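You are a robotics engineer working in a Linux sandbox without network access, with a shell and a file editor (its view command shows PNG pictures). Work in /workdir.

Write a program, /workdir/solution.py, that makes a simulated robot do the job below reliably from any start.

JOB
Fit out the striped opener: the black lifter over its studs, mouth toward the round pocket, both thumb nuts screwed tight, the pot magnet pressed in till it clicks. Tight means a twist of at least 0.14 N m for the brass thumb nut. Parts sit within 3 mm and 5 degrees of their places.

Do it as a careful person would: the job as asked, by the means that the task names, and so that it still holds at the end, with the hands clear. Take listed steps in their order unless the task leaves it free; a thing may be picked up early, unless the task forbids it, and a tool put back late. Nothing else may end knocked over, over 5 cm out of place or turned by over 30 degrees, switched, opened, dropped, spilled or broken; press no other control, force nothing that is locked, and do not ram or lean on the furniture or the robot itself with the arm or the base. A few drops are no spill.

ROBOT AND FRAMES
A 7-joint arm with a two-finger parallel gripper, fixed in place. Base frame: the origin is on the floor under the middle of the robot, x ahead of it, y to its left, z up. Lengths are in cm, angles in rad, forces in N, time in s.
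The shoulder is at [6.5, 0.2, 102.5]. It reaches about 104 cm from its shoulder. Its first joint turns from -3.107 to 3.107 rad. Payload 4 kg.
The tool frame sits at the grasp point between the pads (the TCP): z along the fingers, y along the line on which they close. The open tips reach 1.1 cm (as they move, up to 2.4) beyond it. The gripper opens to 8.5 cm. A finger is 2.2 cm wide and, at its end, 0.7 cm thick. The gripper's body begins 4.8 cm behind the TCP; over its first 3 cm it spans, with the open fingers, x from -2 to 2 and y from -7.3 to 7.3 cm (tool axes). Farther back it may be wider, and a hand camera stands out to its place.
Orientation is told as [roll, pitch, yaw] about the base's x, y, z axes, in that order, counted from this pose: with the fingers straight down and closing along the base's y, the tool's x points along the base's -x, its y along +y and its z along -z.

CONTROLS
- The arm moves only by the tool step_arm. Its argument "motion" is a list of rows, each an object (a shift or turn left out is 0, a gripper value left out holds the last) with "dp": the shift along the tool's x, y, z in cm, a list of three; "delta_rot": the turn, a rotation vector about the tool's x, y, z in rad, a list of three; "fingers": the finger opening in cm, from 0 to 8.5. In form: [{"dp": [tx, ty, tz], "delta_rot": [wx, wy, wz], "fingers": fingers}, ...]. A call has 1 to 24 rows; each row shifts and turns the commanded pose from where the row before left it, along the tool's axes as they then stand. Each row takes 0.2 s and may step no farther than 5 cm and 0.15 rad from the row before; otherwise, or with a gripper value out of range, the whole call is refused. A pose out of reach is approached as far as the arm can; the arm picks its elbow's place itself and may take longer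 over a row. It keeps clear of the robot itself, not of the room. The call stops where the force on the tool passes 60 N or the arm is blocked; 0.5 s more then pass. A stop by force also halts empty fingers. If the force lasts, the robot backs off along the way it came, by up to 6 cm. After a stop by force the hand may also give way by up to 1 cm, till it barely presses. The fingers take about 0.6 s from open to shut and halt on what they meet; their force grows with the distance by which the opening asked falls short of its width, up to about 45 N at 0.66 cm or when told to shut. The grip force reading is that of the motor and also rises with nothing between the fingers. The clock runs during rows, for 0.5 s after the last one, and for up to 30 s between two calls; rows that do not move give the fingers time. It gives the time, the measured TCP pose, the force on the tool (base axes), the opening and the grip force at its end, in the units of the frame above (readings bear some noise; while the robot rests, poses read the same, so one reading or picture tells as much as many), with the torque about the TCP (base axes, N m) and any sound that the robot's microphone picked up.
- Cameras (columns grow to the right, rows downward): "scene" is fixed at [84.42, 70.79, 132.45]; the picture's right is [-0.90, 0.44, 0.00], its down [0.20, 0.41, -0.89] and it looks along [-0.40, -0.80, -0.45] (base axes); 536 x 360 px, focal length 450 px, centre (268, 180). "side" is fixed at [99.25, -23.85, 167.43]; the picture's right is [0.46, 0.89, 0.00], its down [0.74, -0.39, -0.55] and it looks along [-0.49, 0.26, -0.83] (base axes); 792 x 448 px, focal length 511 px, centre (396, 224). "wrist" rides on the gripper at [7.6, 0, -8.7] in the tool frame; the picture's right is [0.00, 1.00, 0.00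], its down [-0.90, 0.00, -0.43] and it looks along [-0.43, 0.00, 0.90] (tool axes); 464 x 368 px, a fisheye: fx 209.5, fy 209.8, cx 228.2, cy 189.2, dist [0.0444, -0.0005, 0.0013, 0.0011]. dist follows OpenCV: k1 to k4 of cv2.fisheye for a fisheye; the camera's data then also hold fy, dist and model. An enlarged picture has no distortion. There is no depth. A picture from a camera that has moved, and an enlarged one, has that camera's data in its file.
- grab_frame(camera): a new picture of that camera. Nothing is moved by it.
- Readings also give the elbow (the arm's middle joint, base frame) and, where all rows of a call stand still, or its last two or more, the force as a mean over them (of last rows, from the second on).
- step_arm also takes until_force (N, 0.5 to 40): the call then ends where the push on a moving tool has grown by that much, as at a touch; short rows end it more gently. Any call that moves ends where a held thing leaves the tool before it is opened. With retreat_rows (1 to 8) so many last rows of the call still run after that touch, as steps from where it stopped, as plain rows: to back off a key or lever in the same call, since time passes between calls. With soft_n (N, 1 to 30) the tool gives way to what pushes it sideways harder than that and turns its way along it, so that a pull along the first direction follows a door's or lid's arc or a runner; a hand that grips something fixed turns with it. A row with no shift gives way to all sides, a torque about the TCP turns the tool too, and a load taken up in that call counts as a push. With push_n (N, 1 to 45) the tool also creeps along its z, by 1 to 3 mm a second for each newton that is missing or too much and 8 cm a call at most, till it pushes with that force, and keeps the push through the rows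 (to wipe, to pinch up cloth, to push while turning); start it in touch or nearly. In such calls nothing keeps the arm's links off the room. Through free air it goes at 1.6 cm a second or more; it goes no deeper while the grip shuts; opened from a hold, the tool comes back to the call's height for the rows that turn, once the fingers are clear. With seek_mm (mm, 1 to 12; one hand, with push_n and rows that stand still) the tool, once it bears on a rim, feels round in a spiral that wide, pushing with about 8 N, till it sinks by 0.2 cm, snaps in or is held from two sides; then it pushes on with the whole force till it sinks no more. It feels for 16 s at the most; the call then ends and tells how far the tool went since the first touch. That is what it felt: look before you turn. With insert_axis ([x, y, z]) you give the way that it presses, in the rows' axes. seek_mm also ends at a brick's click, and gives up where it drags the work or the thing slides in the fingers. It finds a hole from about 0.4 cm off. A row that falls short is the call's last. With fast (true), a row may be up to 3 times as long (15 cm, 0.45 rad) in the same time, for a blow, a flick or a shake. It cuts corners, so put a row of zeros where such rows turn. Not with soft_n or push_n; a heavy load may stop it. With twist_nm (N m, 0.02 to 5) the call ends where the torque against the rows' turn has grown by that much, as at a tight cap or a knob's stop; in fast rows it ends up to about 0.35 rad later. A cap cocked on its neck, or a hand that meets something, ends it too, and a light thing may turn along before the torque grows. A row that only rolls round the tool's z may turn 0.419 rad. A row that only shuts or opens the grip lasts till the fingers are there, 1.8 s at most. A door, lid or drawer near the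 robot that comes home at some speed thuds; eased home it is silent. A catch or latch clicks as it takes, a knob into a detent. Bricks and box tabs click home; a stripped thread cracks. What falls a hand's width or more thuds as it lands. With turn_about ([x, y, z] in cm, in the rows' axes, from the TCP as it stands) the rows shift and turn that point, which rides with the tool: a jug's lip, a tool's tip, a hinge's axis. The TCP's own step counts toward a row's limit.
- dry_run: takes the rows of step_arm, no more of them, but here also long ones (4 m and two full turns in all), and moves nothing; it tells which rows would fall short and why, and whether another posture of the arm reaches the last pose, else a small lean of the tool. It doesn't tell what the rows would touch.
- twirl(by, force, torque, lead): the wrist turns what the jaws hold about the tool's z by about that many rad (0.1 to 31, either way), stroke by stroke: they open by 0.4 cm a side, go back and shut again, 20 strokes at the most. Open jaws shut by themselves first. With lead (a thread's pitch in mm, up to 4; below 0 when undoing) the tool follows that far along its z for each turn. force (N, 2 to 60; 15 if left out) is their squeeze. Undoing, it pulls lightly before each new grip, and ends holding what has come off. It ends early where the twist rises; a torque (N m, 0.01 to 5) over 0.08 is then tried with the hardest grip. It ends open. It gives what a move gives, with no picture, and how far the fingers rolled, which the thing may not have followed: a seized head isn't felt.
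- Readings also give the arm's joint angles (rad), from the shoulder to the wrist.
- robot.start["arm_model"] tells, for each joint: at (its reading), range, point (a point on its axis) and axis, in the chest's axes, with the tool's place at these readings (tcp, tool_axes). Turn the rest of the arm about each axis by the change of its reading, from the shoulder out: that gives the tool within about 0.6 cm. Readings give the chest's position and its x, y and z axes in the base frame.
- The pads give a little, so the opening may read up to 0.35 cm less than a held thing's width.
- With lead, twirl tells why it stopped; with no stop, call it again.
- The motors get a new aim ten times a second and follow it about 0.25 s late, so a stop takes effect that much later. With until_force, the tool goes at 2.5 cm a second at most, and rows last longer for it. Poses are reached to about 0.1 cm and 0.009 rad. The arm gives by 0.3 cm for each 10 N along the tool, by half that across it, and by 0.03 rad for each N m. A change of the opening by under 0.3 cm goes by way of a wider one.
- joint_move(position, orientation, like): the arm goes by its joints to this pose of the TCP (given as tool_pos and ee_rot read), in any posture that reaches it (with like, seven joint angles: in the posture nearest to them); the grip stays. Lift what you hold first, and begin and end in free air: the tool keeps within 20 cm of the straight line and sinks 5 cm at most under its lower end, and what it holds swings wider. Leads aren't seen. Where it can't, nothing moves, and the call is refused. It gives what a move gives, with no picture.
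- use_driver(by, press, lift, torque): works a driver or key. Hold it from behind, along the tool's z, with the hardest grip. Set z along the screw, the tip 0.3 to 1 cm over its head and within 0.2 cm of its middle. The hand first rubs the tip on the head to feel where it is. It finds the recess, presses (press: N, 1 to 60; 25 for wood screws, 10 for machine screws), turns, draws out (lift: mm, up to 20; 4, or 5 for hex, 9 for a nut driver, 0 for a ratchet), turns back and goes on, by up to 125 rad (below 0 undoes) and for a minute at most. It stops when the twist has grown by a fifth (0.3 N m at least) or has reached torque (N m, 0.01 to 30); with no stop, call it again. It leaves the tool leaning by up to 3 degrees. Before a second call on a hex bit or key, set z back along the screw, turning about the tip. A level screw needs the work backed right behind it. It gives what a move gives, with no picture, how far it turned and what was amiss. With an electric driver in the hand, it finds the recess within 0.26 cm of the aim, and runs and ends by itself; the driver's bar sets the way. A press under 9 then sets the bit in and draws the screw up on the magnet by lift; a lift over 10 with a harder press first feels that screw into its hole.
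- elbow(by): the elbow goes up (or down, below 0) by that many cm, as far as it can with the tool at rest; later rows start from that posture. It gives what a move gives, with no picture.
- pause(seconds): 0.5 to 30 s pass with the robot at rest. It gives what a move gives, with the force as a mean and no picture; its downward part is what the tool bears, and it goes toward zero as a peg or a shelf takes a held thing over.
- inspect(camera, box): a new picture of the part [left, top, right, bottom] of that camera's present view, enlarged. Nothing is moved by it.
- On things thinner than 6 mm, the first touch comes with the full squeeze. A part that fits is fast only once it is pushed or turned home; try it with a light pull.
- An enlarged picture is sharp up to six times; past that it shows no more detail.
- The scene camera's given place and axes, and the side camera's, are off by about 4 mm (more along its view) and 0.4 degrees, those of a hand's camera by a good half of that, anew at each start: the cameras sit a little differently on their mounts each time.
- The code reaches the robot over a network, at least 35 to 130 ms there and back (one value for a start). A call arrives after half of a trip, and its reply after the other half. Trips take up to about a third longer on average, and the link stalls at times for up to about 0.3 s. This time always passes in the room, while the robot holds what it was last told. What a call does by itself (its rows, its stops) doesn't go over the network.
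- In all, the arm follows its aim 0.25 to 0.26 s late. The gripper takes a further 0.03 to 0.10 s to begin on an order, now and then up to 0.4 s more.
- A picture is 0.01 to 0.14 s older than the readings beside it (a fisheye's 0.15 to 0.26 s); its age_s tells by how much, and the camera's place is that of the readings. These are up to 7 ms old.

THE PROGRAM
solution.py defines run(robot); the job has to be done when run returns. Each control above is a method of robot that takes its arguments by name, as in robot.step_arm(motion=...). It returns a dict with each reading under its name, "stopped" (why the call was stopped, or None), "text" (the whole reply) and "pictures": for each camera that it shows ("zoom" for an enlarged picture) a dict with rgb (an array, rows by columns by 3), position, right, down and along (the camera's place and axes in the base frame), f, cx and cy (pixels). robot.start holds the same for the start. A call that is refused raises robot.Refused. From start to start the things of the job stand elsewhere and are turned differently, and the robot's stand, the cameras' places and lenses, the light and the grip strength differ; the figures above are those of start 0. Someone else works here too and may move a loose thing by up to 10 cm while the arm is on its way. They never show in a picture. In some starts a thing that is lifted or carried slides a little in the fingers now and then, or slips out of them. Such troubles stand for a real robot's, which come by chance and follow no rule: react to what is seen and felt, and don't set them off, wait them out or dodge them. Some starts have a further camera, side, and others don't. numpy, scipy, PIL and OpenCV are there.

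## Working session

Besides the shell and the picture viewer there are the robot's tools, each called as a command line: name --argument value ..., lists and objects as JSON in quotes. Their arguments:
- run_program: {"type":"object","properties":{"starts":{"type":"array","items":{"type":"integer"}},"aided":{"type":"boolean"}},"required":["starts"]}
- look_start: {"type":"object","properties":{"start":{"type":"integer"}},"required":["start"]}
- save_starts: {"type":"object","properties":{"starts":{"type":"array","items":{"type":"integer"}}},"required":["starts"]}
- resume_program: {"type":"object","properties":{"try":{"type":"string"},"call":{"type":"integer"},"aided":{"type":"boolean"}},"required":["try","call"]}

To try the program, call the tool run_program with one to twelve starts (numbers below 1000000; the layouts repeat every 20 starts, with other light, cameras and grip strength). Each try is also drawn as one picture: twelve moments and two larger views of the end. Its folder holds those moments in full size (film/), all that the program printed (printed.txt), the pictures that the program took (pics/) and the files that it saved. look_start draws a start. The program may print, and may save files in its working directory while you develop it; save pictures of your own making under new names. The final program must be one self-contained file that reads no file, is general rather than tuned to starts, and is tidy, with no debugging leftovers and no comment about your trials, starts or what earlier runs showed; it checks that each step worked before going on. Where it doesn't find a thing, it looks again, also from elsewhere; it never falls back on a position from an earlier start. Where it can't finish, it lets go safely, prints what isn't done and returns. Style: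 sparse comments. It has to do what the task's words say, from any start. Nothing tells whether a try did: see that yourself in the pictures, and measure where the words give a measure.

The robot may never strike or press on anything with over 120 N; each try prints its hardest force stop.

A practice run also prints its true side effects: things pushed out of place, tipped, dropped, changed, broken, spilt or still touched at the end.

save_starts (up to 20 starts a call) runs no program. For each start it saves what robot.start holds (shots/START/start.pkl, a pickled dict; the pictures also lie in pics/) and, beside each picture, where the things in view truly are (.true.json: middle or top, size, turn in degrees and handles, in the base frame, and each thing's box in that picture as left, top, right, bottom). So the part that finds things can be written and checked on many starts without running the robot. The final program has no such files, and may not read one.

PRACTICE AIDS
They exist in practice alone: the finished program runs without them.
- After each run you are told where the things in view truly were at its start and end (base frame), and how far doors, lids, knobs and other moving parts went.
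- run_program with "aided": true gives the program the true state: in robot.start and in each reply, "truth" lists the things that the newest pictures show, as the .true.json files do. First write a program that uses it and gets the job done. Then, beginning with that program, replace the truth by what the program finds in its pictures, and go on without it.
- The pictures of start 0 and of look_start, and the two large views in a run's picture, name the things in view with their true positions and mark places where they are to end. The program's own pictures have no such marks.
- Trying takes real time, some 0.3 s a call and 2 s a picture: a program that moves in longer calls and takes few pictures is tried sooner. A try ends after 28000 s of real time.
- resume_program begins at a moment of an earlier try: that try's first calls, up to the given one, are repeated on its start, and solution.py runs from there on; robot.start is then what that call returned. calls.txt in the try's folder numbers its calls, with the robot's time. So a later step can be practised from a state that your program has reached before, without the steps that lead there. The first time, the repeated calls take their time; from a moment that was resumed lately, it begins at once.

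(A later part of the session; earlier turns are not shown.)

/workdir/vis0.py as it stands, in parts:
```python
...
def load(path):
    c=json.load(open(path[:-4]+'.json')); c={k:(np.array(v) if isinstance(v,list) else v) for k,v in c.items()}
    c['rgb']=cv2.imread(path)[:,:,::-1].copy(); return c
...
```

View /workdir/runs/013_start9/film.png

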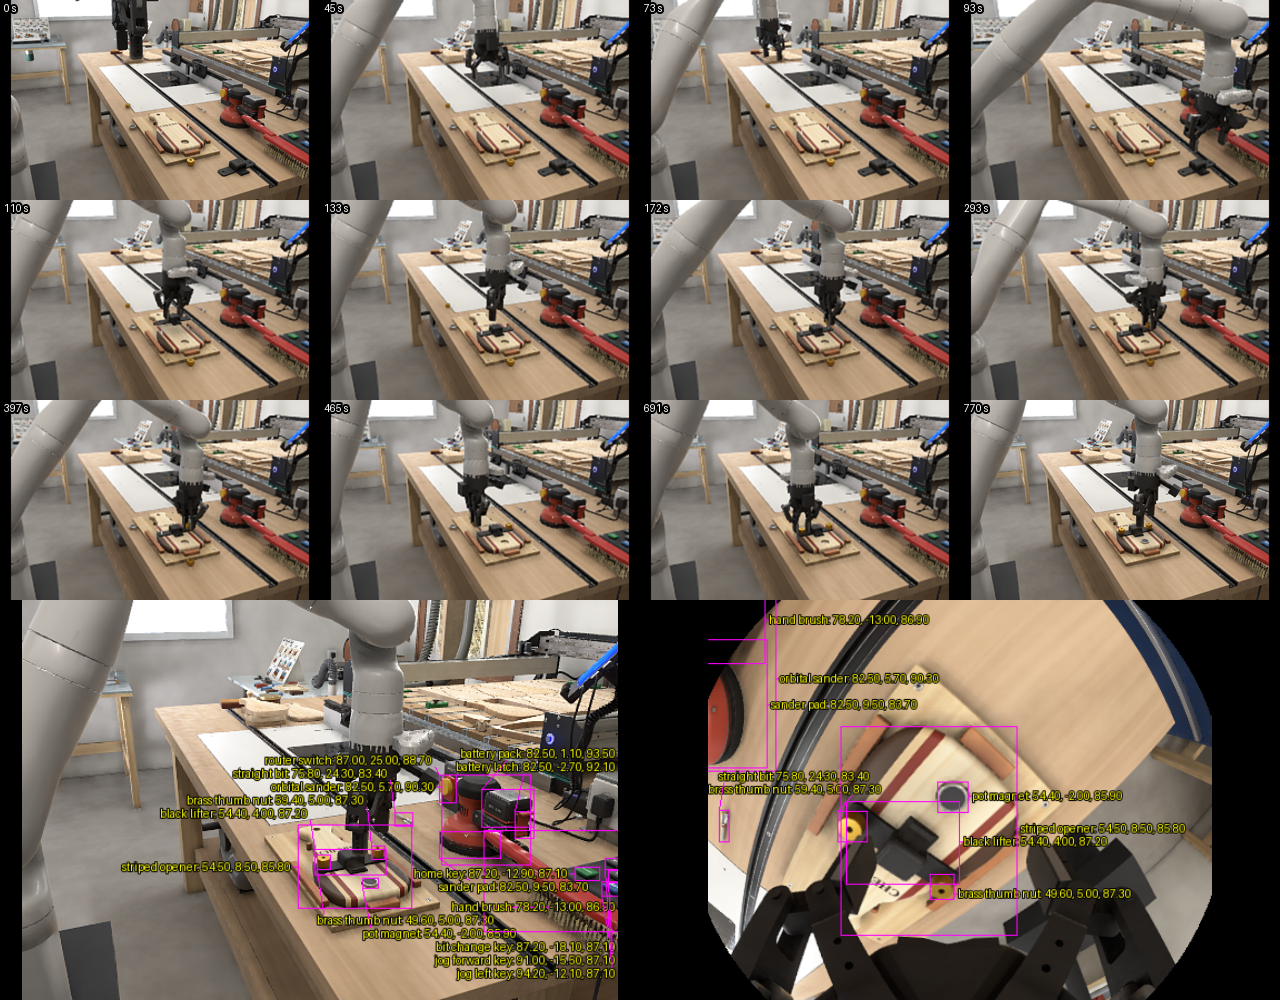

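```bash
cd /workdir; awk '/> screw/{f=1} f{print} /< screw/{f=0}' runs/013_start9/log.txt | cut -c1-330 | head -60; grep -n 'heard' runs/013_start*/log.txt | cut -c1-300
```

```text
 186.0   > screw  [59.43, 5.09, 89.95]
 187.0     . [59.46, 4.99, 89.45] [0.004, 0.002, -3.058] F [-0.1, -0.4, 0.1] T [0.01, -0.01, 0.0] w 3.170 j [-0.43, 1.39, 1.1, -0.24] 
 187.8     . [59.48, 4.98, 89.58] [0.004, 0.002, -3.058] F [-0.4, -0.5, -0.1] T [0.0, -0.02, 0.0] w 3.170 j [-0.43, 1.39, 1.1, -0.24] 
 188.5     . [59.4, 5.11, 89.68] [-0.009, -0.002, -3.058] F [0.7, 0.9, 0.2] T [-0.02, -0.02, 0.0] w 3.170 j [-0.43, 1.39, 1.11, -0.24] 
 189.3     . [59.41, 5.1, 89.57] [0.003, 0.002, -3.057] F [0.2, -0.5, 0.1] T [0.0, 0.02, -0.03] w 3.170 j [-0.43, 1.39, 1.1, -0.25] 
 236.3     . [59.51, 5.03, 89.41] [0.002, -0.003, 0.148] F [0.2, -0.3, 0.3] T [-0.01, 0.01, 0.01] w 3.180 j [0.67, 1.42, 1.15, -2.72] fingers rolled: 12.497 | strokes: 5
 237.3     . [59.39, 5.09, 89.42] [0.002, -0.003, 0.148] F [-0.6, 0.3, -0.8] T [-0.01, -0.01, 0.01] w 3.180 j [0.67, 1.43, 1.14, -2.72] 
 238.1     . [59.4, 5.07, 89.32] [0.002, -0.003, 0.148] F [0.1, 0.7, 0.1] T [0.0, 0.01, -0.02] w 3.180 j [0.67, 1.43, 1.14, -2.72] 
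 293.3     . [59.42, 4.99, 89.25] [0.001, 0.0, 0.215] F [0.0, -0.3, 0.1] T [-0.02, 0.02, 0.0] w 3.240 j [0.7, 1.42, 1.16, -2.63] fingers rolled: 12.497 | strokes: 5
 294.2     . [59.51, 5.2, 89.26] [0.0, 0.0, 0.215] F [0.1, -0.3, -0.7] T [0.05, 0.0, -0.02] w 3.240 j [0.7, 1.42, 1.16, -2.64] 
 295.0     . [59.43, 5.06, 89.23] [0.001, 0.0, 0.215] F [0.1, 0.2, 0.3] T [0.01, 0.0, 0.0] w 3.240 j [0.7, 1.42, 1.16, -2.63] 
 350.3     . [59.42, 4.96, 89.11] [0.007, 0.001, 0.276] F [-0.3, -0.1, 1.0] T [0.0, 0.02, 0.03] w 3.240 j [0.7, 1.42, 1.16, -2.57] fingers rolled: 12.497 | strokes: 5
 351.2     . [59.29, 5.03, 89.14] [-0.005, 0.0, 0.276] F [-0.5, 0.3, 0.0] T [0.02, -0.01, 0.0] w 3.240 j [0.71, 1.43, 1.15, -2.57] 
 352.0     . [59.43, 4.97, 89.14] [-0.005, 0.0, 0.276] F [-1.2, -0.1, -0.4] T [-0.01, 0.06, 0.02] w 3.240 j [0.71, 1.43, 1.15, -2.57] 
 352.8     . [59.47, 5.09, 89.02] [0.007, 0.002, 0.278] F [0.2, 0.5, -0.2] T [0.0, -0.01, 0.0] w 3.240 j [0.7, 1.42, 1.16, -2.57] 
 353.5     . [59.34, 5.1, 89.12] [0.002, -0.005, 0.276] F [0.4, -0.7, 0.0] T [-0.01, -0.01, 0.01] w 3.240 j [0.7, 1.44, 1.14, -2.57] 
 354.3     . [59.37, 5.11, 89.13] [-0.005, 0.0, 0.276] F [0.8, -1.0, 1.4] T [0.0, 0.0, -0.02] w 3.240 j [0.71, 1.43, 1.15, -2.57] 
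 355.1     . [59.48, 5.17, 89.01] [-0.005, 0.0, 0.276] F [-0.4, -0.2, 0.1] T [-0.02, 0.01, 0.02] w 3.240 j [0.7, 1.43, 1.15, -2.58] 
 355.8     . [59.49, 5.08, 89.21] [0.007, 0.0, 0.277] F [-0.1, 0.2, 0.3] T [0.02, 0.0, -0.03] w 3.240 j [0.7, 1.42, 1.16, -2.57] 
 376.5     . [59.47, 4.94, 89.16] [0.0, -0.007, 2.665] F [0.3, 1.3, -0.5] T [-0.04, -0.02, 0.01] w 3.240 j [0.1, 1.4, 1.08, -0.51] fingers rolled: 0.541 | strokes: 3 | stopped: the twist at the wrist rose to the torque asked for
 377.3     . [59.47, 4.95, 89.16] [0.0, -0.007, 2.665] F [-0.1, 0.8, 0.6] T [-0.01, -0.01, 0.01] w 3.240 j [0.1, 1.4, 1.08, -0.51] 
 379.9     . [59.41, 5.07, 89.22] [-0.002, -0.004, -2.552] F [-0.2, -0.1, 0.1] T [0.02, -0.01, 0.0] w 3.240 j [-0.17, 1.4, 1.07, 0.4] 
 380.6     . [59.53, 5.02, 89.09] [-0.002, -0.004, -2.553] F [-0.6, -0.6, 0.6] T [-0.01, 0.0, 0.0] w 3.240 j [-0.17, 1.4, 1.07, 0.4] 
 381.4     . [59.42, 5.16, 89.23] [0.007, 0.004, -2.562] F [0.9, -0.7, -0.1] T [0.01, -0.01, 0.02] w 3.240 j [-0.17, 1.41, 1.06, 0.39] 
 382.1     . [59.34, 5.02, 89.06] [-0.004, 0.004, -2.555] F [0.2, -0.7, -0.1] T [0.06, -0.01, 0.0] w 3.240 j [-0.17, 1.41, 1.06, 0.4] 
 382.9     . [59.38, 5.12, 89.2] [-0.002, 0.004, -2.555] F [-0.2, 0.1, -0.4] T [-0.01, 0.0, 0.0] w 3.240 j [-0.17, 1.4, 1.06, 0.4] 
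 383.7     . [59.49, 5.09, 89.19] [0.004, -0.003, -2.555] F [0.9, 0.1, -0.9] T [0.04, 0.02, 0.0] w 3.240 j [-0.17, 1.4, 1.07, 0.4] 
 384.4     . [59.39, 5.13, 89.1] [0.004, -0.003, -2.555] F [-0.3, 0.0, 0.0] T [0.01, 0.0, 0.01] w 3.240 j [-0.17, 1.4, 1.07, 0.39] 
 385.5     . [59.4, 5.12, 89.12] [0.004, -0.003, -2.555] F [-0.5, 0.0, -0.1] T [-0.03, 0.03, 0.01] w 3.240 j [-0.17, 1.4, 1.07, 0.39] 
 386.5     . [59.47, 5.01, 89.09] [0.0, 0.003, -2.557] F [2.3, -1.5, 0.1] T [0.03, -0.02, -0.02] w 2.120 j [-0.17, 1.41, 1.06, 0.4] 
 387.5     . [59.48, 5.02, 89.09] [0.002, 0.004, -2.589] F [0.3, 0.2, -0.1] T [-0.02, 0.0, 0.02] w 2.120 j [-0.16, 1.41, 1.06, 0.37] stopped in row 3: the torque grew by the amount asked; the commanded pose is now the measured one
 388.4     . [59.49, 5.03, 89.09] [0.002, 0.004, -2.608] F [1.0, -0.6, -0.3] T [0.04, -0.02, -0.07] w 2.120 j [-0.16, 1.41, 1.06, 0.36] stopped in row 2: the torque grew by the amount asked; the commanded pose is now the measured one
 389.4     . [59.49, 5.03, 89.08] [0.002, 0.004, -2.628] F [-0.2, -0.4, -0.6] T [-0.02, -0.03, -0.05] w 2.120 j [-0.15, 1.41, 1.06, 0.34] stopped in row 2: the torque grew by the amount asked; the commanded pose is now the measured one
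 390.3     . [59.5, 5.03, 89.08] [0.001, 0.003, -2.649] F [1.0, -0.8, -0.3] T [0.08, -0.05, -0.05] w 2.150 j [-0.14, 1.41, 1.06, 0.32] stopped in row 2: the torque grew by the amount asked; the commanded pose is now the measured one
 391.3     . [59.5, 5.03, 89.08] [0.0, 0.003, -2.66] F [-0.8, 0.4, -0.3] T [-0.02, -0.03, -0.07] w 2.150 j [-0.14, 1.41, 1.06, 0.31] stopped in row 2: the torque grew by the amount asked; the commanded pose is now the measured one
 392.2     . [59.5, 5.03, 89.08] [0.0, 0.003, -2.665] F [-0.1, 0.1, 0.4] T [0.01, -0.06, 0.0] w 2.150 j [-0.14, 1.41, 1.06, 0.31] stopped in row 2: the torque grew by the amount asked; the commanded pose is now the measured one
 393.1     . [59.49, 5.02, 89.07] [0.0, 0.005, -2.675] F [-0.8, 0.0, 0.0] T [0.0, 0.01, -0.04] w 2.150 j [-0.14, 1.41, 1.06, 0.3] stopped in row 2: the torque grew by the amount asked; the commanded pose is now the measured one
 394.0     . [59.49, 5.02, 89.06] [0.0, 0.006, -2.686] F [-0.2, 0.7, -0.4] T [-0.02, -0.01, -0.08] w 2.140 j [-0.14, 1.41, 1.06, 0.29] stopped in row 2: the torque grew by the amount asked; the commanded pose is now the measured one
 394.9     . [59.49, 5.02, 89.06] [0.0, 0.003, -2.696] F [-0.8, 0.8, 0.5] T [-0.05, -0.02, -0.05] w 2.140 j [-0.13, 1.41, 1.06, 0.28] stopped in row 2: the torque grew by the amount asked; the commanded pose is now the measured one
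 395.8     . [59.46, 4.99, 89.05] [-0.002, 0.003, -2.709] F [-0.9, 0.3, 0.6] T [0.0, 0.04, -0.13] w 2.140 j [-0.13, 1.41, 1.06, 0.27] stopped in row 2: the torque grew by the amount asked; the commanded pose is now the measured one
 396.7     . [59.46, 4.99, 89.02] [0.0, 0.003, -2.711] F [0.3, -0.8, 0.1] T [-0.01, 0.04, -0.03] w 2.140 j [-0.13, 1.41, 1.06, 0.27] stopped in row 2: the torque grew by the amount asked; the commanded pose is now the measured one
 397.6     . [59.46, 4.98, 89.0] [0.0, 0.003, -2.719] F [-0.1, 1.1, -0.5] T [0.0, -0.06, -0.06] w 2.140 j [-0.13, 1.41, 1.06, 0.26] stopped in row 2: the torque grew by the amount asked; the commanded pose is now the measured one
 398.5     . [59.46, 4.98, 88.98] [0.0, 0.003, -2.728] F [-1.1, -0.8, 0.3] T [-0.05, 0.02, -0.06] w 2.140 j [-0.12, 1.41, 1.06, 0.26] stopped in row 2: the torque grew by the amount asked; the commanded pose is now the measured one
 399.4     . [59.45, 4.98, 88.97] [0.0, 0.003, -2.738] F [-0.5, 0.3, -0.5] T [0.04, 0.06, -0.1] w 2.140 j [-0.12, 1.41, 1.06, 0.25] stopped in row 2: the torque grew by the amount asked; the commanded pose is now the measured one
 400.3     . [59.45, 4.98, 88.95] [0.0, 0.004, -2.746] F [0.7, 0.7, -0.5] T [0.03, 0.0, -0.05] w 2.140 j [-0.12, 1.41, 1.06, 0.24] stopped in row 2: the torque grew by the amount asked; the commanded pose is now the measured one
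 401.2     . [59.45, 4.98, 88.94] [0.0, 0.004, -2.752] F [-1.0, 0.5, -0.1] T [-0.02, 0.02, -0.03] w 2.140 j [-0.12, 1.41, 1.06, 0.23] stopped in row 2: the torque grew by the amount asked; the commanded pose is now the measured one
 402.1     . [59.44, 4.97, 88.93] [0.0, 0.004, -2.759] F [-0.1, -0.8, 0.0] T [0.04, 0.04, -0.01] w 2.180 j [-0.12, 1.41, 1.06, 0.23] stopped in row 2: the torque grew by the amount asked; the commanded pose is now the measured one
 403.0     . [59.44, 4.97, 88.92] [0.0, 0.002, -2.768] F [-0.4, 0.5, 0.7] T [0.07, 0.02, -0.01] w 2.180 j [-0.11, 1.41, 1.05, 0.22] stopped in row 2: the torque grew by the amount asked; the commanded pose is now the measured one
 403.9     . [59.44, 4.97, 88.92] [0.0, 0.002, -2.773] F [0.6, -0.3, 0.3] T [0.08, 0.03, 0.07] w 2.180 j [-0.11, 1.41, 1.05, 0.22] stopped in row 2: the torque grew by the amount asked; the commanded pose is now the measured one
 404.8     . [59.46, 4.99, 88.91] [0.0, 0.004, -2.794] F [0.2, -0.9, -1.1] T [0.06, 0.01, 0.01] w 2.180 j [-0.11, 1.41, 1.05, 0.2] stopped in row 2: the torque grew by the amount asked; the commanded pose is now the measured one
 405.8     . [59.46, 4.99, 88.91] [0.0, 0.002, -2.793] F [-0.7, 0.2, -0.4] T [-0.02, -0.01, 0.01] w 3.170 j [-0.11, 1.41, 1.05, 0.2] 
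 407.1     . [59.4, 5.03, 88.95] [-0.003, 0.0, -2.555] F [0.7, 0.0, 0.4] T [-0.01, 0.0, 0.02] w 3.170 j [-0.17, 1.4, 1.06, 0.4] 
 407.9     . [59.4, 5.04, 88.97] [-0.003, 0.0, -2.557] F [0.5, -0.6, 0.3] T [0.02, 0.01, 0.02] w 3.170 j [-0.17, 1.4, 1.06, 0.4] 
 408.7     . [59.44, 5.16, 88.89] [-0.003, 0.0, -2.557] F [0.5, 0.3, 0.9] T [-0.03, -0.04, 0.0] w 3.170 j [-0.17, 1.4, 1.06, 0.4] 
 409.4     . [59.44, 5.16, 88.91] [0.009, -0.002, -2.557] F [0.1, -0.6, 0.0] T [-0.01, -0.01, -0.02] w 3.170 j [-0.16, 1.41, 1.06, 0.39] 
 410.2     . [59.4, 5.06, 88.89] [-0.003, 0.002, -2.557] F [0.4, 0.2, -0.2] T [-0.03, -0.02, -0.02] w 3.170 j [-0.17, 1.41, 1.06, 0.4] 
 411.0     . [59.4, 5.06, 88.88] [-0.003, 0.0, -2.557] F [-0.2, 0.4, 0.4] T [0.01, 0.02, 0.01] w 3.170 j [-0.17, 1.41, 1.06, 0.4] 
 411.7     . [59.46, 5.16, 88.86] [-0.003, 0.0, -2.555] F [-0.1, -0.3, 0.7] T [-0.01, -0.01, -0.02] w 3.170 j [-0.17, 1.4, 1.06, 0.4] 
 412.8     . [59.46, 5.15, 88.86] [-0.003, 0.0, -2.557] F [1.7, -0.4, -0.4] T [0.0, 0.04, 0.0] w 3.170 j [-0.17, 1.4, 1.06, 0.4] 
 413.8     . [59.53, 5.08, 88.93] [0.004, -0.005, -2.559] F [2.4, -1.6, 0.2] T [0.0, -0.03, -0.06] w 2.180 j [-0.16, 1.4, 1.07, 0.39] 
runs/013_start0/log.txt:474: 839.4   . [64.39, -11.91, 88.9] [-0.002, 0.002, 2.955] F [-1.0, -0.9, 1.7] T [-0.04, 0.04, -0.02] w 0.000 j [0.1, 1.15, 1.19, 0.07] heard: snap | stopped in row 17: the force on the tool changed by as much as was asked; the commanded pose now lies on the row's line, as f
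runs/013_start1/log.txt:871:1721.0   . [49.41, -7.09, 88.9] [0.0, -0.002, 2.997] F [-1.3, -0.1, 1.5] T [0.02, -0.05, 0.0] w 0.000 j [0.16, 1.77, 0.89, 0.11] heard: snap | stopped in row 14: the force on the tool changed by as much as was asked; the commanded pose now lies on the row's line, as far a
runs/013_start9/log.txt:387: 760.8   . [54.55, -1.93, 88.9] [-0.004, -0.002, 3.105] F [-0.9, -0.4, 0.4] T [-0.03, 0.06, -0.01] w 0.000 j [0.09, 1.61, 0.96, 0.06] heard: snap | stopped in row 16: the force on the tool changed by as much as was asked; the commanded pose now lies on the row's line, as 
```

```bash
cd /workdir; for s in 9 1 0; do echo == $s; awk '/> screw/{f=1} f{print} /< screw/{f=0}' runs/013_start$s/log.txt | grep -E 'screw|rolled|w 2\.' | sed -e 's/; the commanded pose.*//' -e 's/j \[.*\] //' -e 's/stopped in row/S/' -e 's/: the torque grew by the amount asked/tq/' | cut -c1-170 | awk 'NR<400' > /tmp/s$s.txt; wc -l /tmp/s$s.txt; done; sed -n 26,75p /tmp/s9.txt; echo; head -60 /tmp/s1.txt
```

```text
== 9
43 /tmp/s9.txt
== 1
358 /tmp/s1.txt
== 0
104 /tmp/s0.txt
 404.8     . [59.46, 4.99, 88.91] [0.0, 0.004, -2.794] F [0.2, -0.9, -1.1] T [0.06, 0.01, 0.01] w 2.180 S 2tq
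 413.8     . [59.53, 5.08, 88.93] [0.004, -0.005, -2.559] F [2.4, -1.6, 0.2] T [0.0, -0.03, -0.06] w 2.180 
 415.3     . [59.51, 5.06, 88.92] [0.005, -0.005, -2.602] F [2.3, -1.2, 0.0] T [0.04, 0.04, -0.02] w 2.180 
 416.5     . [59.48, 5.04, 88.91] [0.005, -0.003, -2.653] F [1.9, -2.8, -0.5] T [-0.02, 0.02, -0.09] w 2.180 
 418.1     . [59.45, 5.0, 88.92] [0.004, 0.0, -2.705] F [2.9, -0.5, 0.9] T [-0.08, 0.08, 0.05] w 2.140 
 419.2     . [59.44, 5.0, 88.92] [0.005, -0.002, -2.747] F [0.3, -2.7, 0.1] T [0.11, 0.01, 0.2] w 2.140 
 420.8     . [59.45, 5.0, 88.92] [0.005, -0.002, -2.794] F [2.0, -1.7, 0.4] T [-0.02, -0.01, 0.3] w 2.190 
 420.8   < screw True
 483.5   > screw  [49.55, 5.11, 89.93]
 533.1     . [49.57, 4.98, 89.81] [0.006, -0.012, 0.18] F [0.5, -0.6, 0.5] T [-0.04, -0.01, -0.02] w 3.270 fingers rolled: 12.497 | strokes: 5
 591.6     . [49.65, 4.99, 89.61] [0.005, -0.004, 0.242] F [0.6, -0.3, 0.2] T [0.05, 0.01, 0.0] w 3.270 fingers rolled: 12.497 | strokes: 5
 650.1     . [49.64, 4.94, 89.42] [0.005, -0.01, 0.307] F [-0.9, 0.2, -0.1] T [-0.02, -0.01, 0.0] w 3.270 fingers rolled: 12.497 | strokes: 5
 691.3     . [49.57, 4.9, 89.41] [-0.002, -0.003, -1.527] F [-1.3, -0.5, -0.3] T [0.02, 0.01, 0.03] w 3.200 fingers rolled: 1.972 | strokes: 4 | stopped: the twist at the
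 698.2     . [49.6, 4.98, 89.41] [0.002, 0.0, -2.541] F [2.0, -2.0, -0.2] T [0.02, 0.02, -0.07] w 2.140 
 699.7     . [49.55, 4.99, 89.41] [0.002, 0.001, -2.581] F [2.0, -1.1, 1.0] T [-0.02, -0.02, 0.09] w 2.140 
 701.3     . [49.55, 4.99, 89.41] [0.002, 0.002, -2.625] F [1.8, -1.1, 2.6] T [0.06, 0.0, 0.25] w 2.150 
 702.5     . [49.51, 4.98, 89.4] [0.002, 0.004, -2.681] F [3.0, -1.6, 0.6] T [-0.09, -0.01, 0.32] w 2.150 
 702.5   < screw True

 161.4   > screw  [54.36, -0.05, 90.01]
 213.2     . [54.35, -0.07, 89.74] [0.012, -0.005, 0.059] F [0.2, 0.0, 0.1] T [-0.03, -0.01, -0.02] w 3.390 fingers rolled: 12.497 | strokes: 5
 271.7     . [54.38, -0.02, 89.58] [-0.012, 0.0, 0.119] F [-0.3, 0.7, 0.5] T [0.0, -0.01, 0.04] w 3.390 fingers rolled: 12.497 | strokes: 5
 328.4     . [54.46, -0.04, 89.44] [0.005, -0.007, 0.183] F [-0.2, 0.2, 0.6] T [0.0, -0.01, 0.03] w 3.390 fingers rolled: 12.497 | strokes: 5
 394.9     . [54.36, -0.08, 89.41] [-0.005, 0.004, -2.927] F [-0.7, -0.2, 0.7] T [-0.02, 0.01, 0.0] w 3.310 fingers rolled: 5.864 | strokes: 7
 406.9     . [54.35, -0.06, 89.4] [0.0, -0.005, -3.04] F [-1.4, 0.0, 0.9] T [0.0, 0.02, 0.01] w 3.310 fingers rolled: 0.035 | strokes: 2 | stopped: the twist at the wrist
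 412.1     . [54.35, -0.08, 89.43] [-0.002, 0.004, -2.644] F [-0.4, 0.1, 0.1] T [-0.04, -0.03, -0.02] w 2.210 
 413.2     . [54.35, -0.08, 89.43] [-0.002, 0.004, -2.688] F [-0.8, -0.1, 0.4] T [-0.08, -0.03, 0.03] w 2.210 
 414.4     . [54.35, -0.08, 89.42] [-0.001, 0.003, -2.745] F [0.2, -0.1, 0.6] T [-0.01, -0.01, 0.03] w 2.210 
 415.6     . [54.37, -0.07, 89.42] [-0.003, 0.001, -2.789] F [-2.5, 2.2, 1.0] T [-0.02, -0.01, 0.03] w 2.210 
 416.7     . [54.37, -0.07, 89.42] [-0.003, 0.002, -2.843] F [0.2, 0.8, -0.4] T [0.05, 0.03, 0.02] w 2.160 
 417.9     . [54.37, -0.06, 89.43] [0.002, -0.005, -2.894] F [0.9, 0.1, 0.2] T [0.03, 0.02, -0.04] w 2.160 
 419.5     . [54.37, -0.07, 89.43] [0.002, -0.005, -2.941] F [-1.0, -0.2, 0.6] T [-0.1, -0.02, 0.04] w 2.130 
 421.1     . [54.35, -0.06, 89.43] [0.003, -0.002, -2.993] F [0.1, 0.6, -0.3] T [0.06, 0.0, 0.11] w 2.130 
 422.6     . [54.34, -0.07, 89.43] [0.002, -0.003, -3.042] F [0.0, 0.0, -0.4] T [0.07, 0.03, 0.1] w 2.160 
 424.2     . [54.35, -0.06, 89.43] [0.002, -0.004, -3.089] F [-0.2, 0.6, 0.4] T [-0.02, 0.03, 0.09] w 2.160 
 425.8     . [54.34, -0.07, 89.43] [0.001, -0.004, -3.138] F [-0.6, 0.5, 1.0] T [-0.07, 0.02, 0.09] w 2.190 
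 427.4     . [54.37, -0.06, 89.43] [0.003, -0.004, 3.087] F [-1.6, -2.0, 0.6] T [-0.09, 0.05, 0.04] w 2.190 
 429.0     . [54.4, -0.06, 89.43] [0.003, -0.003, 3.044] F [1.8, -1.4, 1.1] T [0.01, -0.05, 0.03] w 2.190 
 430.5     . [54.38, -0.06, 89.43] [0.002, -0.004, 2.991] F [-0.8, 0.5, 0.5] T [0.03, 0.01, -0.02] w 2.190 
 432.1     . [54.39, -0.07, 89.43] [0.002, -0.003, 2.939] F [-0.1, -0.4, 0.6] T [-0.05, -0.01, -0.05] w 2.190 
 433.3     . [54.38, -0.07, 89.43] [0.002, -0.003, 2.894] F [0.1, 0.4, 0.1] T [0.02, 0.03, -0.06] w 2.160 
 434.5     . [54.39, -0.07, 89.43] [0.001, -0.004, 2.843] F [0.1, -1.4, 0.0] T [0.06, -0.03, -0.04] w 2.160 
 436.0     . [54.39, -0.07, 89.43] [0.002, -0.003, 2.791] F [-0.1, 0.1, -0.2] T [-0.06, 0.02, 0.0] w 2.110 
 437.6     . [54.39, -0.07, 89.44] [0.002, -0.004, 2.745] F [-0.2, 0.3, 0.2] T [0.01, -0.03, 0.07] w 2.110 
 439.2     . [54.4, -0.08, 89.44] [0.002, -0.003, 2.69] F [0.1, 0.9, 1.0] T [-0.01, 0.01, 0.08] w 2.170 
 440.8     . [54.4, -0.08, 89.44] [0.0, -0.003, 2.642] F [0.0, -0.3, 1.1] T [-0.02, 0.0, 0.07] w 2.170 
 450.2     . [54.41, -0.06, 89.51] [0.002, -0.003, -2.644] F [0.5, -0.2, 0.6] T [0.06, 0.03, 0.05] w 2.190 
 451.8     . [54.39, -0.07, 89.5] [0.002, -0.005, -2.686] F [-0.9, 0.0, 0.5] T [-0.1, -0.01, 0.03] w 2.190 
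 452.9     . [54.4, -0.06, 89.5] [0.002, -0.005, -2.737] F [-0.1, 0.1, 0.7] T [-0.06, -0.03, 0.04] w 2.190 
 454.5     . [54.4, -0.06, 89.5] [0.002, -0.003, -2.789] F [1.4, -0.6, 0.3] T [0.06, -0.01, 0.01] w 2.190 
 456.1     . [54.38, -0.07, 89.5] [0.001, -0.005, -2.841] F [-0.9, -0.1, 0.9] T [0.04, 0.05, 0.02] w 2.190 
 457.2     . [54.41, -0.06, 89.49] [0.002, -0.007, -2.89] F [-1.7, -2.7, -0.2] T [-0.13, -0.01, -0.04] w 2.140 
 458.4     . [54.43, -0.05, 89.49] [0.003, 0.0, -2.941] F [1.4, -3.3, 0.8] T [-0.01, 0.03, 0.02] w 2.140 
 460.0     . [54.43, -0.02, 89.51] [0.006, 0.005, -2.99] F [1.0, -1.3, 0.6] T [-0.05, -0.09, -0.01] w 2.110 
 461.6     . [54.4, -0.03, 89.5] [0.004, 0.003, -3.035] F [0.3, -1.8, 0.5] T [-0.12, -0.04, 0.09] w 2.110 
 463.1     . [54.44, -0.03, 89.5] [0.002, 0.002, -3.088] F [0.6, -0.6, 0.2] T [0.03, -0.03, 0.12] w 2.170 
 464.3     . [54.41, -0.04, 89.5] [0.002, 0.002, -3.135] F [-0.7, 0.1, 1.1] T [-0.07, 0.02, 0.09] w 2.170 
 465.5     . [54.45, -0.04, 89.5] [0.005, 0.002, 3.098] F [2.1, -2.4, 0.1] T [-0.06, -0.02, 0.06] w 2.170 
 467.1     . [54.41, -0.03, 89.49] [0.005, 0.003, 3.044] F [1.3, -3.4, -0.4] T [-0.03, -0.04, 0.08] w 2.170 
 468.2     . [54.39, -0.03, 89.5] [0.007, 0.003, 2.993] F [1.7, -2.6, 0.4] T [-0.07, -0.03, 0.02] w 2.170 
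 469.4     . [54.41, -0.04, 89.5] [0.003, 0.002, 2.946] F [1.3, -2.6, -0.4] T [-0.04, -0.03, 0.01] w 2.170 
 470.6     . [54.38, -0.04, 89.49] [0.005, 0.002, 2.894] F [-0.5, -2.3, 1.2] T [-0.1, 0.07, -0.02] w 2.160 
 471.8     . [54.42, -0.05, 89.49] [0.007, 0.002, 2.848] F [-0.8, -3.5, 0.1] T [-0.02, 0.0, -0.03] w 2.160 
 472.9     . [54.42, -0.05, 89.48] [0.005, 0.004, 2.791] F [-1.9, -1.4, 0.1] T [-0.03, 0.02, -0.04] w 2.100 
 474.5     . [54.4, -0.04, 89.48] [0.007, 0.004, 2.742] F [0.2, -2.6, 0.0] T [-0.1, -0.02, 0.02] w 2.100 
 476.1     . [54.39, -0.05, 89.48] [0.002, -0.002, 2.698] F [-1.1, -2.9, 0.5] T [-0.05, 0.01, 0.11] w 2.180 
 477.7     . [54.42, -0.05, 89.48] [0.005, 0.0, 2.649] F [-2.2, -4.1, 0.5] T [-0.04, 0.01, 0.1] w 2.180 
 483.2     . [54.4, -0.03, 89.43] [-0.002, -0.003, -2.64] F [-0.6, -0.6, 0.6] T [-0.08, -0.02, 0.02] w 2.150 
 484.8     . [54.39, -0.04, 89.42] [-0.002, -0.004, -2.689] F [-0.8, 0.7, -0.3] T [-0.05, -0.03, 0.0] w 2.200 
 486.0     . [54.4, -0.04, 89.42] [-0.002, -0.004, -2.742] F [-0.4, -0.5, 0.2] T [-0.09, -0.03, 0.01] w 2.200 
 487.6     . [54.39, -0.05, 89.41] [-0.002, -0.004, -2.791] F [0.3, -0.3, 0.2] T [0.06, 0.01, -0.01] w 2.200 
 488.8     . [54.38, -0.05, 89.41] [-0.002, -0.003, -2.838] F [-1.0, 0.8, 0.8] T [-0.08, -0.06, 0.03] w 2.200 
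 490.7     . [54.37, -0.05, 89.42] [-0.002, -0.004, -2.894] F [-0.7, 0.7, 0.3] T [-0.1, -0.05, -0.05] w 2.160 
 491.9     . [54.38, -0.03, 89.46] [0.003, -0.004, -2.944] F [-1.4, -2.5, -2.5] T [0.0, 0.02, -0.01] w 2.160 
 493.4     . [54.42, -0.02, 89.48] [0.003, -0.002, -2.992] F [0.1, -0.1, -1.1] T [0.0, -0.02, 0.05] w 2.120 
 495.0     . [54.41, -0.05, 89.49] [0.002, -0.004, -3.042] F [-1.4, 0.2, -1.1] T [-0.07, 0.01, 0.05] w 2.120 
 497.4     . [54.43, -0.06, 89.48] [0.002, -0.002, -3.086] F [-1.4, 0.1, 0.3] T [-0.05, 0.0, 0.06] w 2.190 
 498.9     . [54.44, -0.06, 89.49] [0.002, -0.002, -3.138] F [-1.0, -0.2, 0.6] T [-0.04, 0.06, 0.07] w 2.190 
 500.5     . [54.39, -0.06, 89.48] [0.002, 0.002, 3.093] F [2.4, -2.2, 0.4] T [-0.03, -0.06, 0.04] w 2.200 
```

```bash
cd /workdir; grep -nE 'screw|rolled' runs/013_start1/log.txt | sed -e 's/F \[.*j \[[^]]*\]//' | cut -c1-300; grep -nE 'screw|rolled' runs/013_start0/log.txt | sed -e 's/F \[.*j \[[^]]*\]//' | cut -c1-300; cat runs/013_start1/calls.txt | head -5; ls runs/013_start1
```

```text
136: 161.4   > screw  [54.36, -0.05, 90.01]
141: 213.2     . [54.35, -0.07, 89.74] [0.012, -0.005, 0.059]  fingers rolled: 12.497 | strokes: 5
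145: 271.7     . [54.38, -0.02, 89.58] [-0.012, 0.0, 0.119]  fingers rolled: 12.497 | strokes: 5
147: 328.4     . [54.46, -0.04, 89.44] [0.005, -0.007, 0.183]  fingers rolled: 12.497 | strokes: 5
152: 394.9     . [54.36, -0.08, 89.41] [-0.005, 0.004, -2.927]  fingers rolled: 5.864 | strokes: 7
154: 406.9     . [54.35, -0.06, 89.4] [0.0, -0.005, -3.04]  fingers rolled: 0.035 | strokes: 2 | stopped: the twist at the wrist rose to the torque asked for
315: 627.3   < screw False
328: 640.8   > screw  [54.34, -0.05, 89.41]
331: 702.6     . [54.38, -0.08, 89.46] [-0.003, -0.006, 0.089]  fingers rolled: 12.497 | strokes: 5
339: 780.1     . [54.33, -0.06, 89.62] [-0.002, -0.004, 0.092]  fingers rolled: 12.497 | strokes: 6
341: 841.1     . [54.28, -0.09, 89.59] [0.005, -0.003, -0.55]  fingers rolled: 9.966 | strokes: 5
349: 887.5     . [54.37, -0.03, 89.62] [0.0, -0.003, 1.377]  fingers rolled: 4.154 | strokes: 4 | stopped: the twist at the wrist rose to the torque asked for
524:1128.8   < screw False
537:1142.2   > screw  [54.34, -0.06, 89.39]
543:1223.0     . [54.36, -0.06, 89.47] [0.0, 0.0, 1.475]  fingers rolled: 10.873 | strokes: 9 | stopped: the twist at the wrist rose to the torque asked for
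593:1295.4   < screw True
671:1362.8   > screw  [44.54, -0.05, 89.96]
679:1416.1     . [44.65, -0.02, 89.37] [-0.007, -0.003, 0.056]  fingers rolled: 12.497 | strokes: 5
682:1474.0     . [44.68, -0.08, 89.19] [0.011, -0.002, 0.122]  fingers rolled: 12.497 | strokes: 5
690:1536.4     . [44.67, -0.06, 89.0] [0.0, -0.005, 0.185]  fingers rolled: 12.497 | strokes: 5
696:1555.2     . [44.58, -0.05, 88.95] [0.002, 0.003, 0.265]  fingers rolled: 0.663 | strokes: 2 | stopped: the twist at the wrist rose to the torque asked for
748:1629.1   < screw True
148: 175.7   > screw  [69.25, -5.02, 90.09]
151: 233.9     . [69.42, -5.06, 89.24] [-0.01, 0.002, 3.131]  fingers rolled: 12.497 | strokes: 6
154: 283.6     . [69.32, -5.04, 89.09] [-0.01, -0.007, 0.056]  fingers rolled: 12.497 | strokes: 5
162: 346.4     . [69.33, -5.06, 88.87] [0.002, -0.002, 0.113]  fingers rolled: 12.497 | strokes: 5
170: 373.5     . [69.28, -5.05, 89.02] [0.0, -0.002, 2.81]  fingers rolled: 0.192 | strokes: 2 | stopped: the twist at the wrist rose to the torque asked for
239: 442.5   < screw True
317: 511.1   > screw  [59.45, -5.0, 90.02]
324: 564.0     . [59.53, -5.05, 89.64] [0.007, -0.002, -0.033]  fingers rolled: 12.497 | strokes: 5
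326: 621.4     . [59.69, -5.06, 89.33] [0.007, -0.003, 0.026]  fingers rolled: 12.497 | strokes: 5
330: 680.0     . [59.71, -5.07, 89.2] [0.007, -0.002, 0.085]  fingers rolled: 12.497 | strokes: 5
338: 706.4     . [59.54, -5.02, 89.2] [-0.002, 0.002, 2.589]  fingers rolled: 0.541 | strokes: 3 | stopped: the twist at the wrist rose to the torque asked for
405: 775.0   < screw True
1 7.6 s joint_move
2 8.8 s step_arm
3 8.8 s grab_frame
4 38.6 s step_arm
5 38.7 s inspect
calls.txt
film
film.png
log.txt
pics
pics.pkl
printed.txt
solution.py
```

```bash
cd /workdir; python3 - <<'E'
import re
for s in (1,0):
    cur=[];out=[]
    for l in open(f'/tmp/s{s}.txt'):
        if 'screw' in l or 'rolled' in l:
            if cur: print(' '.join(cur)); cur=[]
            continue
        m=re.search(r'T \[[^,]*, [^,]*, ([^\]]*)\]',l); cur.append('%d'%round(float(m.group(1))*100)+('*' if 'tq' in l else ''))
    print('--')
E
```

```text
-2 3 3 3 2 -4 4 11 10 9 9 4 3 -2 -5 -6 -4 0 7 8 7 5 3 4 1 2 -4 2 -1 9 12 9 6 8 2 1 -2 -3 -4 2 11 10 2 0 1 -1 3 -5 -1 5 5 6 7 4 0 3 0 -2 -3 -3 -1 8 12 1 3 3 -2 0 -1 -7 7 7 10 8 5 0 -2 -1 -2 -1 -5 1 9 13 2 6 5 2 -1 1 -8 1 3 11 7 7 6 1 -2 -3 -2 -4 1 5 10 6 6 2 -1 -1 -5 -3 -2 4 9 12 10 5 3 -1 -1 -4 -7 -1 3 9
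3 6 5 4 5 0 -2 -4 -4 -6 0 9 10 8 2 3 0 -3 -1 -10 -4 2 4 8 4 3 0 -1 -5 -3 -11 0 6 11 8 5 1 -7 -2 -4 -5 -3 1 5 6 3 3 1 0 -4 -5 -7 0 4 11 8 5 -1 -2 0 -6 -4 -1 0 9 6 3 2 0 1 -3 -4 -5 3 4 12 4 4 2 -3 -5 -4 -7 -5 2 7 8 3 7 2 0 -4 -8 -9 -4 6 12 9 6 0 4 -2 -5 -8 -9 0 6 7 10 2 3 1 -6 -9 -14 -1 6 11 2 4 4 2 -2 -8 -4 -4
-4 7 6 8 0 1 -4 -3 -9 -6 -6 -1 15 -1 2 5 -3 10 -1 -9 -1 -7 12 12 20 0 3 5 -8 5 -10 9 6 11 14 4 13 5 -1 -1 -5 0
3 7 2 12 17 6 17* 18 7 3 6 5 3 -6 2 4 10 13 9 3 10 6 9 -3 5 -2 16 24 13 4 14 18 17 9 8 9 16 3 3 9 24 15
--
3 9 10 8 13 13 14 9 -10* -12* -11* -12* -14* -16* -7* -7* -11* -9* -4* -4* 1* 3 -11* -1* -7* -7* -6* -3* -8* -6* -9* 1* -5* -11* -4* -11* 2* -5* -7* -4* -4* 2* -4 9 29
-7 -12* 1* -14* -23* -10* -11* -21* -10* -14* -15* -14* -11* -4* -8* -12* 12* -8* -10* -6* 0* -8 0 3 -25* -16* -19* -11* -15* -5* -5* 5* 5* -12* -2* 0* 9* -13* -7* -6* -9* -16* 0 4 8 21 32
--
```

```bash
cd /workdir; python3 - <<'E'
import pickle
P=pickle.load(open('runs/013_start1/pics.pkl','rb'))
for i,p in enumerate(P):
    if 150<p['t']<1310 and p['truth']:
        for t in p['truth']:
            if 'nut' in t['name'] and t['centre'][2]>86: print(i,p['t'],t)
E
grep -n twirl runs/013_start1/calls.txt | head -5;  grep -n twirl runs/013_start0/calls.txt | head -5; grep -n twirl runs/013_start9/calls.txt | head
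```

```text
31 153.7 {'name': 'brass thumb nut', 'centre': [54.4, 0.0, 87.9], 'size': [2.2, 2.2, 1.7], 'yaw': 146.0, 'tilt': 0, 'foot_top_z': [87.1, 88.8]}
32 157.6 {'name': 'brass thumb nut', 'centre': [54.4, 0.0, 87.9], 'size': [2.2, 2.2, 1.7], 'yaw': 146.0, 'tilt': 0, 'foot_top_z': [87.1, 88.8]}
33 632.9 {'name': 'brass thumb nut', 'centre': [54.4, -0.1, 87.3], 'size': [2.2, 2.2, 1.7], 'yaw': 110.0, 'tilt': 0, 'foot_top_z': [86.5, 88.2]}
34 636.7 {'name': 'brass thumb nut', 'centre': [54.4, -0.1, 87.3], 'size': [2.2, 2.2, 1.7], 'yaw': 110.0, 'tilt': 0, 'foot_top_z': [86.5, 88.2]}
35 1134.3 {'name': 'brass thumb nut', 'centre': [54.4, -0.1, 87.3], 'size': [2.2, 2.2, 1.7], 'yaw': 104.0, 'tilt': 0, 'foot_top_z': [86.5, 88.2]}
36 1138.2 {'name': 'brass thumb nut', 'centre': [54.4, -0.1, 87.3], 'size': [2.2, 2.2, 1.7], 'yaw': 104.0, 'tilt': 0, 'foot_top_z': [86.5, 88.2]}
37 1300.9 {'name': 'brass thumb nut', 'centre': [54.4, -0.1, 87.3], 'size': [2.2, 2.2, 1.7], 'yaw': 102.0, 'tilt': 0, 'foot_top_z': [86.5, 88.2]}
38 1304.8 {'name': 'brass thumb nut', 'centre': [54.4, -0.1, 87.3], 'size': [2.2, 2.2, 1.7], 'yaw': 102.0, 'tilt': 0, 'foot_top_z': [86.5, 88.2]}
39 1307.5 {'name': 'brass thumb nut', 'centre': [54.4, -0.1, 87.3], 'size': [2.2, 2.2, 1.7], 'yaw': 102.0, 'tilt': 0, 'foot_top_z': [86.5, 88.2]}
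86:86 213.2 s twirl
90:90 271.7 s twirl
92:92 328.4 s twirl
97:97 394.9 s twirl
99:99 406.9 s twirl
96:96 233.9 s twirl
99:99 283.6 s twirl
107:107 346.4 s twirl
115:115 373.5 s twirl
238:238 564.0 s twirl
102:102 236.3 s twirl
105:105 293.3 s twirl
108:108 350.3 s twirl
116:116 376.5 s twirl
206:206 533.1 s twirl
210:210 591.6 s twirl
214:214 650.1 s twirl
222:222 691.3 s twirl
```

```bash
cd /workdir; cat > x_twist.py <<'E'
import numpy as np
L=open('log.txt','w')
def log(*a): L.write(' '.join(str(x) for x in a)+'\n'); L.flush()
def extra(r): return ' | '.join(l for l in r['text'].split('\n') if l.split(':')[0] not in ('t','tool_pos','ee_rot','ft_force','torque','width','finger_force','joint angles','elbow','chest position','chest axes',"joints allow a turn about the tool's z of",'mean force'))
def run(robot):
    def nut():
        r=robot.grab_frame(camera='wrist')
        return [(t['yaw'],t['centre'][2]) for t in r['truth'] if 'nut' in t['name'] and t['centre'][2]>86]
    def show(tag,r): log(tag,r['t'],r['tool_pos'],r['ee_rot'],'T',r['torque'][2],'w',r['width'],'f',r['finger_force'],'j7',r['joint angles'][6],extra(r)[:150])
    log(robot.start['text']); log(nut())
    for _ in range(3):
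        r=robot.twirl(by=8,force=15,torque=.06,lead=1.); show('twirl.06',r); log(r['text']); log('NUT',nut())
        if r['stopped'] or 'stopped' in r['text']: break
    def roll(a):
        n=int(abs(a)/.4)+1
        return robot.step_arm(motion=[{'delta_rot':[0,0,a/n]}]*n)
    r=robot.step_arm(motion=[{'fingers':3.2}])
    j=r['joint angles'][6]; r=roll(.05); sg=np.sign(r['joint angles'][6]-j); r=roll(-sg*r['joint angles'][6]-.5); y0=r['ee_rot'][2]; show('centre',r)
    for T in (.08,.11,.14,.17,.17,.2,.2,.23,.26):
        slack=np.mean([robot.pause(seconds=.5)['torque'][2] for _ in range(3)])
        robot.step_arm(motion=[{'fingers':0}])
        base=np.mean([robot.pause(seconds=.5)['torque'][2] for _ in range(3)])-slack
        r=robot.step_arm(motion=[{'delta_rot':[0,0,.04]}]*24,twist_nm=float(max(T-base,.03)))
        turned=(y0-r['ee_rot'][2]+np.pi)%(2*np.pi)-np.pi
        show('T %.2f slack %.3f base %.3f turned %.3f'%(T,slack,base,turned),r)
        robot.step_arm(motion=[{'fingers':3.2}]); log('NUT',nut())
        r=roll(-turned+.09); y0=r['ee_rot'][2]
    for T in (.2,.24):
        r=robot.twirl(by=3,force=15,torque=T,lead=1.); show('twirl%.2f'%T,r); log('NUT',nut())
E
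cp x_twist.py solution.py
```

```text
(no output)
```

resume_program --try "013_start1" --call 96 --aided true

```text
start 1: the program ran to its end; ended at 497 s after 109 calls; force stops 0; side effects: none; picture: runs/014_start1/film.png
truly, at the start (base frame, cm): black lifter middle [47.4, -23.1, 84.1], turned 174.0 degrees; brass thumb nut middle [48.9, 26.5, 83.8], turned 176.0 degrees; brass thumb nut middle [37.6, 12.9, 83.8], turned 139.0 degrees; pot magnet middle [53.8, 26.7, 83.6], turned -112.0 degrees; bit height handwheel middle [37.5, 44.0, 74.9], turned to -0.0 degrees (shut 0.0, open 360.0)
truly, at the end (base frame, cm): black lifter middle [49.4, -1.0, 87.2], turned -91.0 degrees; brass thumb nut middle [54.4, -0.1, 87.3], turned 114.0 degrees; brass thumb nut middle [37.6, 12.9, 83.8], turned 139.0 degrees; pot magnet middle [53.8, 26.7, 83.6], turned -112.0 degrees; striped opener middle [49.5, 3.5, 85.8], turned -90.0 degrees; orbital sander middle [77.5, 0.7, 90.3], turned -90.0 degrees; battery pack middle [77.5, -3.9, 93.5], turned -90.0 degrees; sander pad middle [77.5, 4.5, 83.7], turned to -0.0 degrees (shut 0.0, open 360.0); battery latch middle [77.5, -7.7, 92.1], turned to 0.0 degrees (shut 0.0, open 60.0); sander switch middle [76.8, 8.7, 94.3], slid to 0.0 (shut 0.0, open 1.4); straight bit middle [70.8, 19.3, 83.4], turned -6.0 degrees; hand brush middle [73.2, -18.0, 86.9], turned -90.0 degrees; home key middle [82.2, -17.9, 87.1], slid to -0.0 (shut 0.0, open 0.3); router switch middle [82.0, 20.0, 88.7], turned to -0.0 degrees (shut 0.0, open 30.0); bit change key middle [82.2, -23.1, 87.1], slid to -0.0 (shut 0.0, open 0.3); jog forward key middle [86.0, -20.5, 87.1], slid to -0.0 (shut 0.0, open 0.3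)
truly, parts that move: bit height handwheel turns from 0 (shut) to 360 (open) degrees: -0 at the start, -0 to -0 on the way, -0 at the end; sander switch slides from 0 (shut) to 14 (open) mm: 0 at the start, 0 to 0 on the way, 0 at the end; battery latch turns from 0 (shut) to 60 (open) degrees: 0 at the start, 0 to 0 on the way, 0 at the end; sander pad turns from 0 (shut) to 360 (open) degrees: -0 at the start, -0 to -0 on the way, -0 at the end; router switch turns from 0 (shut) to 30 (open) degrees: -0 at the start, -0 to -0 on the way, -0 at the end; home key slides from 0 (shut) to 3 (open) mm: -0 at the start, -0 to -0 on the way, -0 at the end; bit change key slides from 0 (shut) to 3 (open) mm: -0 at the start, -0 to -0 on the way, -0 at the end; jog forward key slides from 0 (shut) to 3 (open) mm: -0 at the start, -0 to -0 on the way, -0 at the end
```

resume_program --try "013_start0" --call 114 --aided true

```text
start 0: the program ran to its end; ended at 497 s after 109 calls; force stops 0; side effects: none; picture: runs/015_start0/film.png
truly, at the start (base frame, cm): black lifter middle [66.6, -23.4, 84.1], turned -117.0 degrees; brass thumb nut middle [62.5, 16.1, 83.8], turned 11.0 degrees; brass thumb nut middle [62.4, 27.3, 83.8], turned 14.0 degrees; pot magnet middle [72.7, 16.7, 83.6], turned 153.0 degrees; striped opener middle [64.5, -1.5, 85.9], turned -90.0 degrees
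truly, at the end (base frame, cm): black lifter middle [64.5, -5.9, 87.2], turned -90.0 degrees; brass thumb nut middle [62.5, 16.1, 83.8], turned 11.0 degrees; brass thumb nut middle [69.4, -5.0, 87.3], turned -39.0 degrees; pot magnet middle [72.7, 16.7, 83.6], turned 153.0 degrees; striped opener middle [64.5, -1.5, 85.8], turned -90.0 degrees; orbital sander middle [92.5, -4.3, 90.3], turned -90.0 degrees; battery pack middle [92.5, -8.9, 93.5], turned -90.0 degrees; sander pad middle [92.5, -0.5, 83.7], turned to -0.0 degrees (shut 0.0, open 360.0); sander switch middle [91.8, 3.7, 94.3], slid to 0.0 (shut 0.0, open 1.4); straight bit middle [85.8, 14.3, 83.4], turned -6.0 degrees; hand brush middle [88.2, -23.1, 86.9], turned -90.0 degrees; router switch middle [97.0, 15.0, 88.7], turned to -0.0 degrees (shut 0.0, open 30.0)
truly, parts that move: sander switch slides from 0 (shut) to 14 (open) mm: 0 at the start, 0 to 0 on the way, 0 at the end; sander pad turns from 0 (shut) to 360 (open) degrees: -0 at the start, -0 to -0 on the way, -0 at the end; router switch turns from 0 (shut) to 30 (open) degrees: -0 at the start, -0 to -0 on the way, -0 at the end; home key slides from 0 (shut) to 3 (open) mm: -0 at the start, -0 to -0 on the way, -0 at the end; bit change key slides from 0 (shut) to 3 (open) mm: -0 at the start, -0 to -0 on the way, -0 at the end; jog forward key slides from 0 (shut) to 3 (open) mm: -0 at the start, -0 to -0 on the way, -0 at the end; bit height handwheel turns from 0 (shut) to 360 (open) degrees: -0 at the start, -0 to -0 on the way, -0 at the end; infeed featherboard knob turns from 0 (shut) to 180 (open) degrees: 0 at the start, 0 to 0 on the way, 0 at the end
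```

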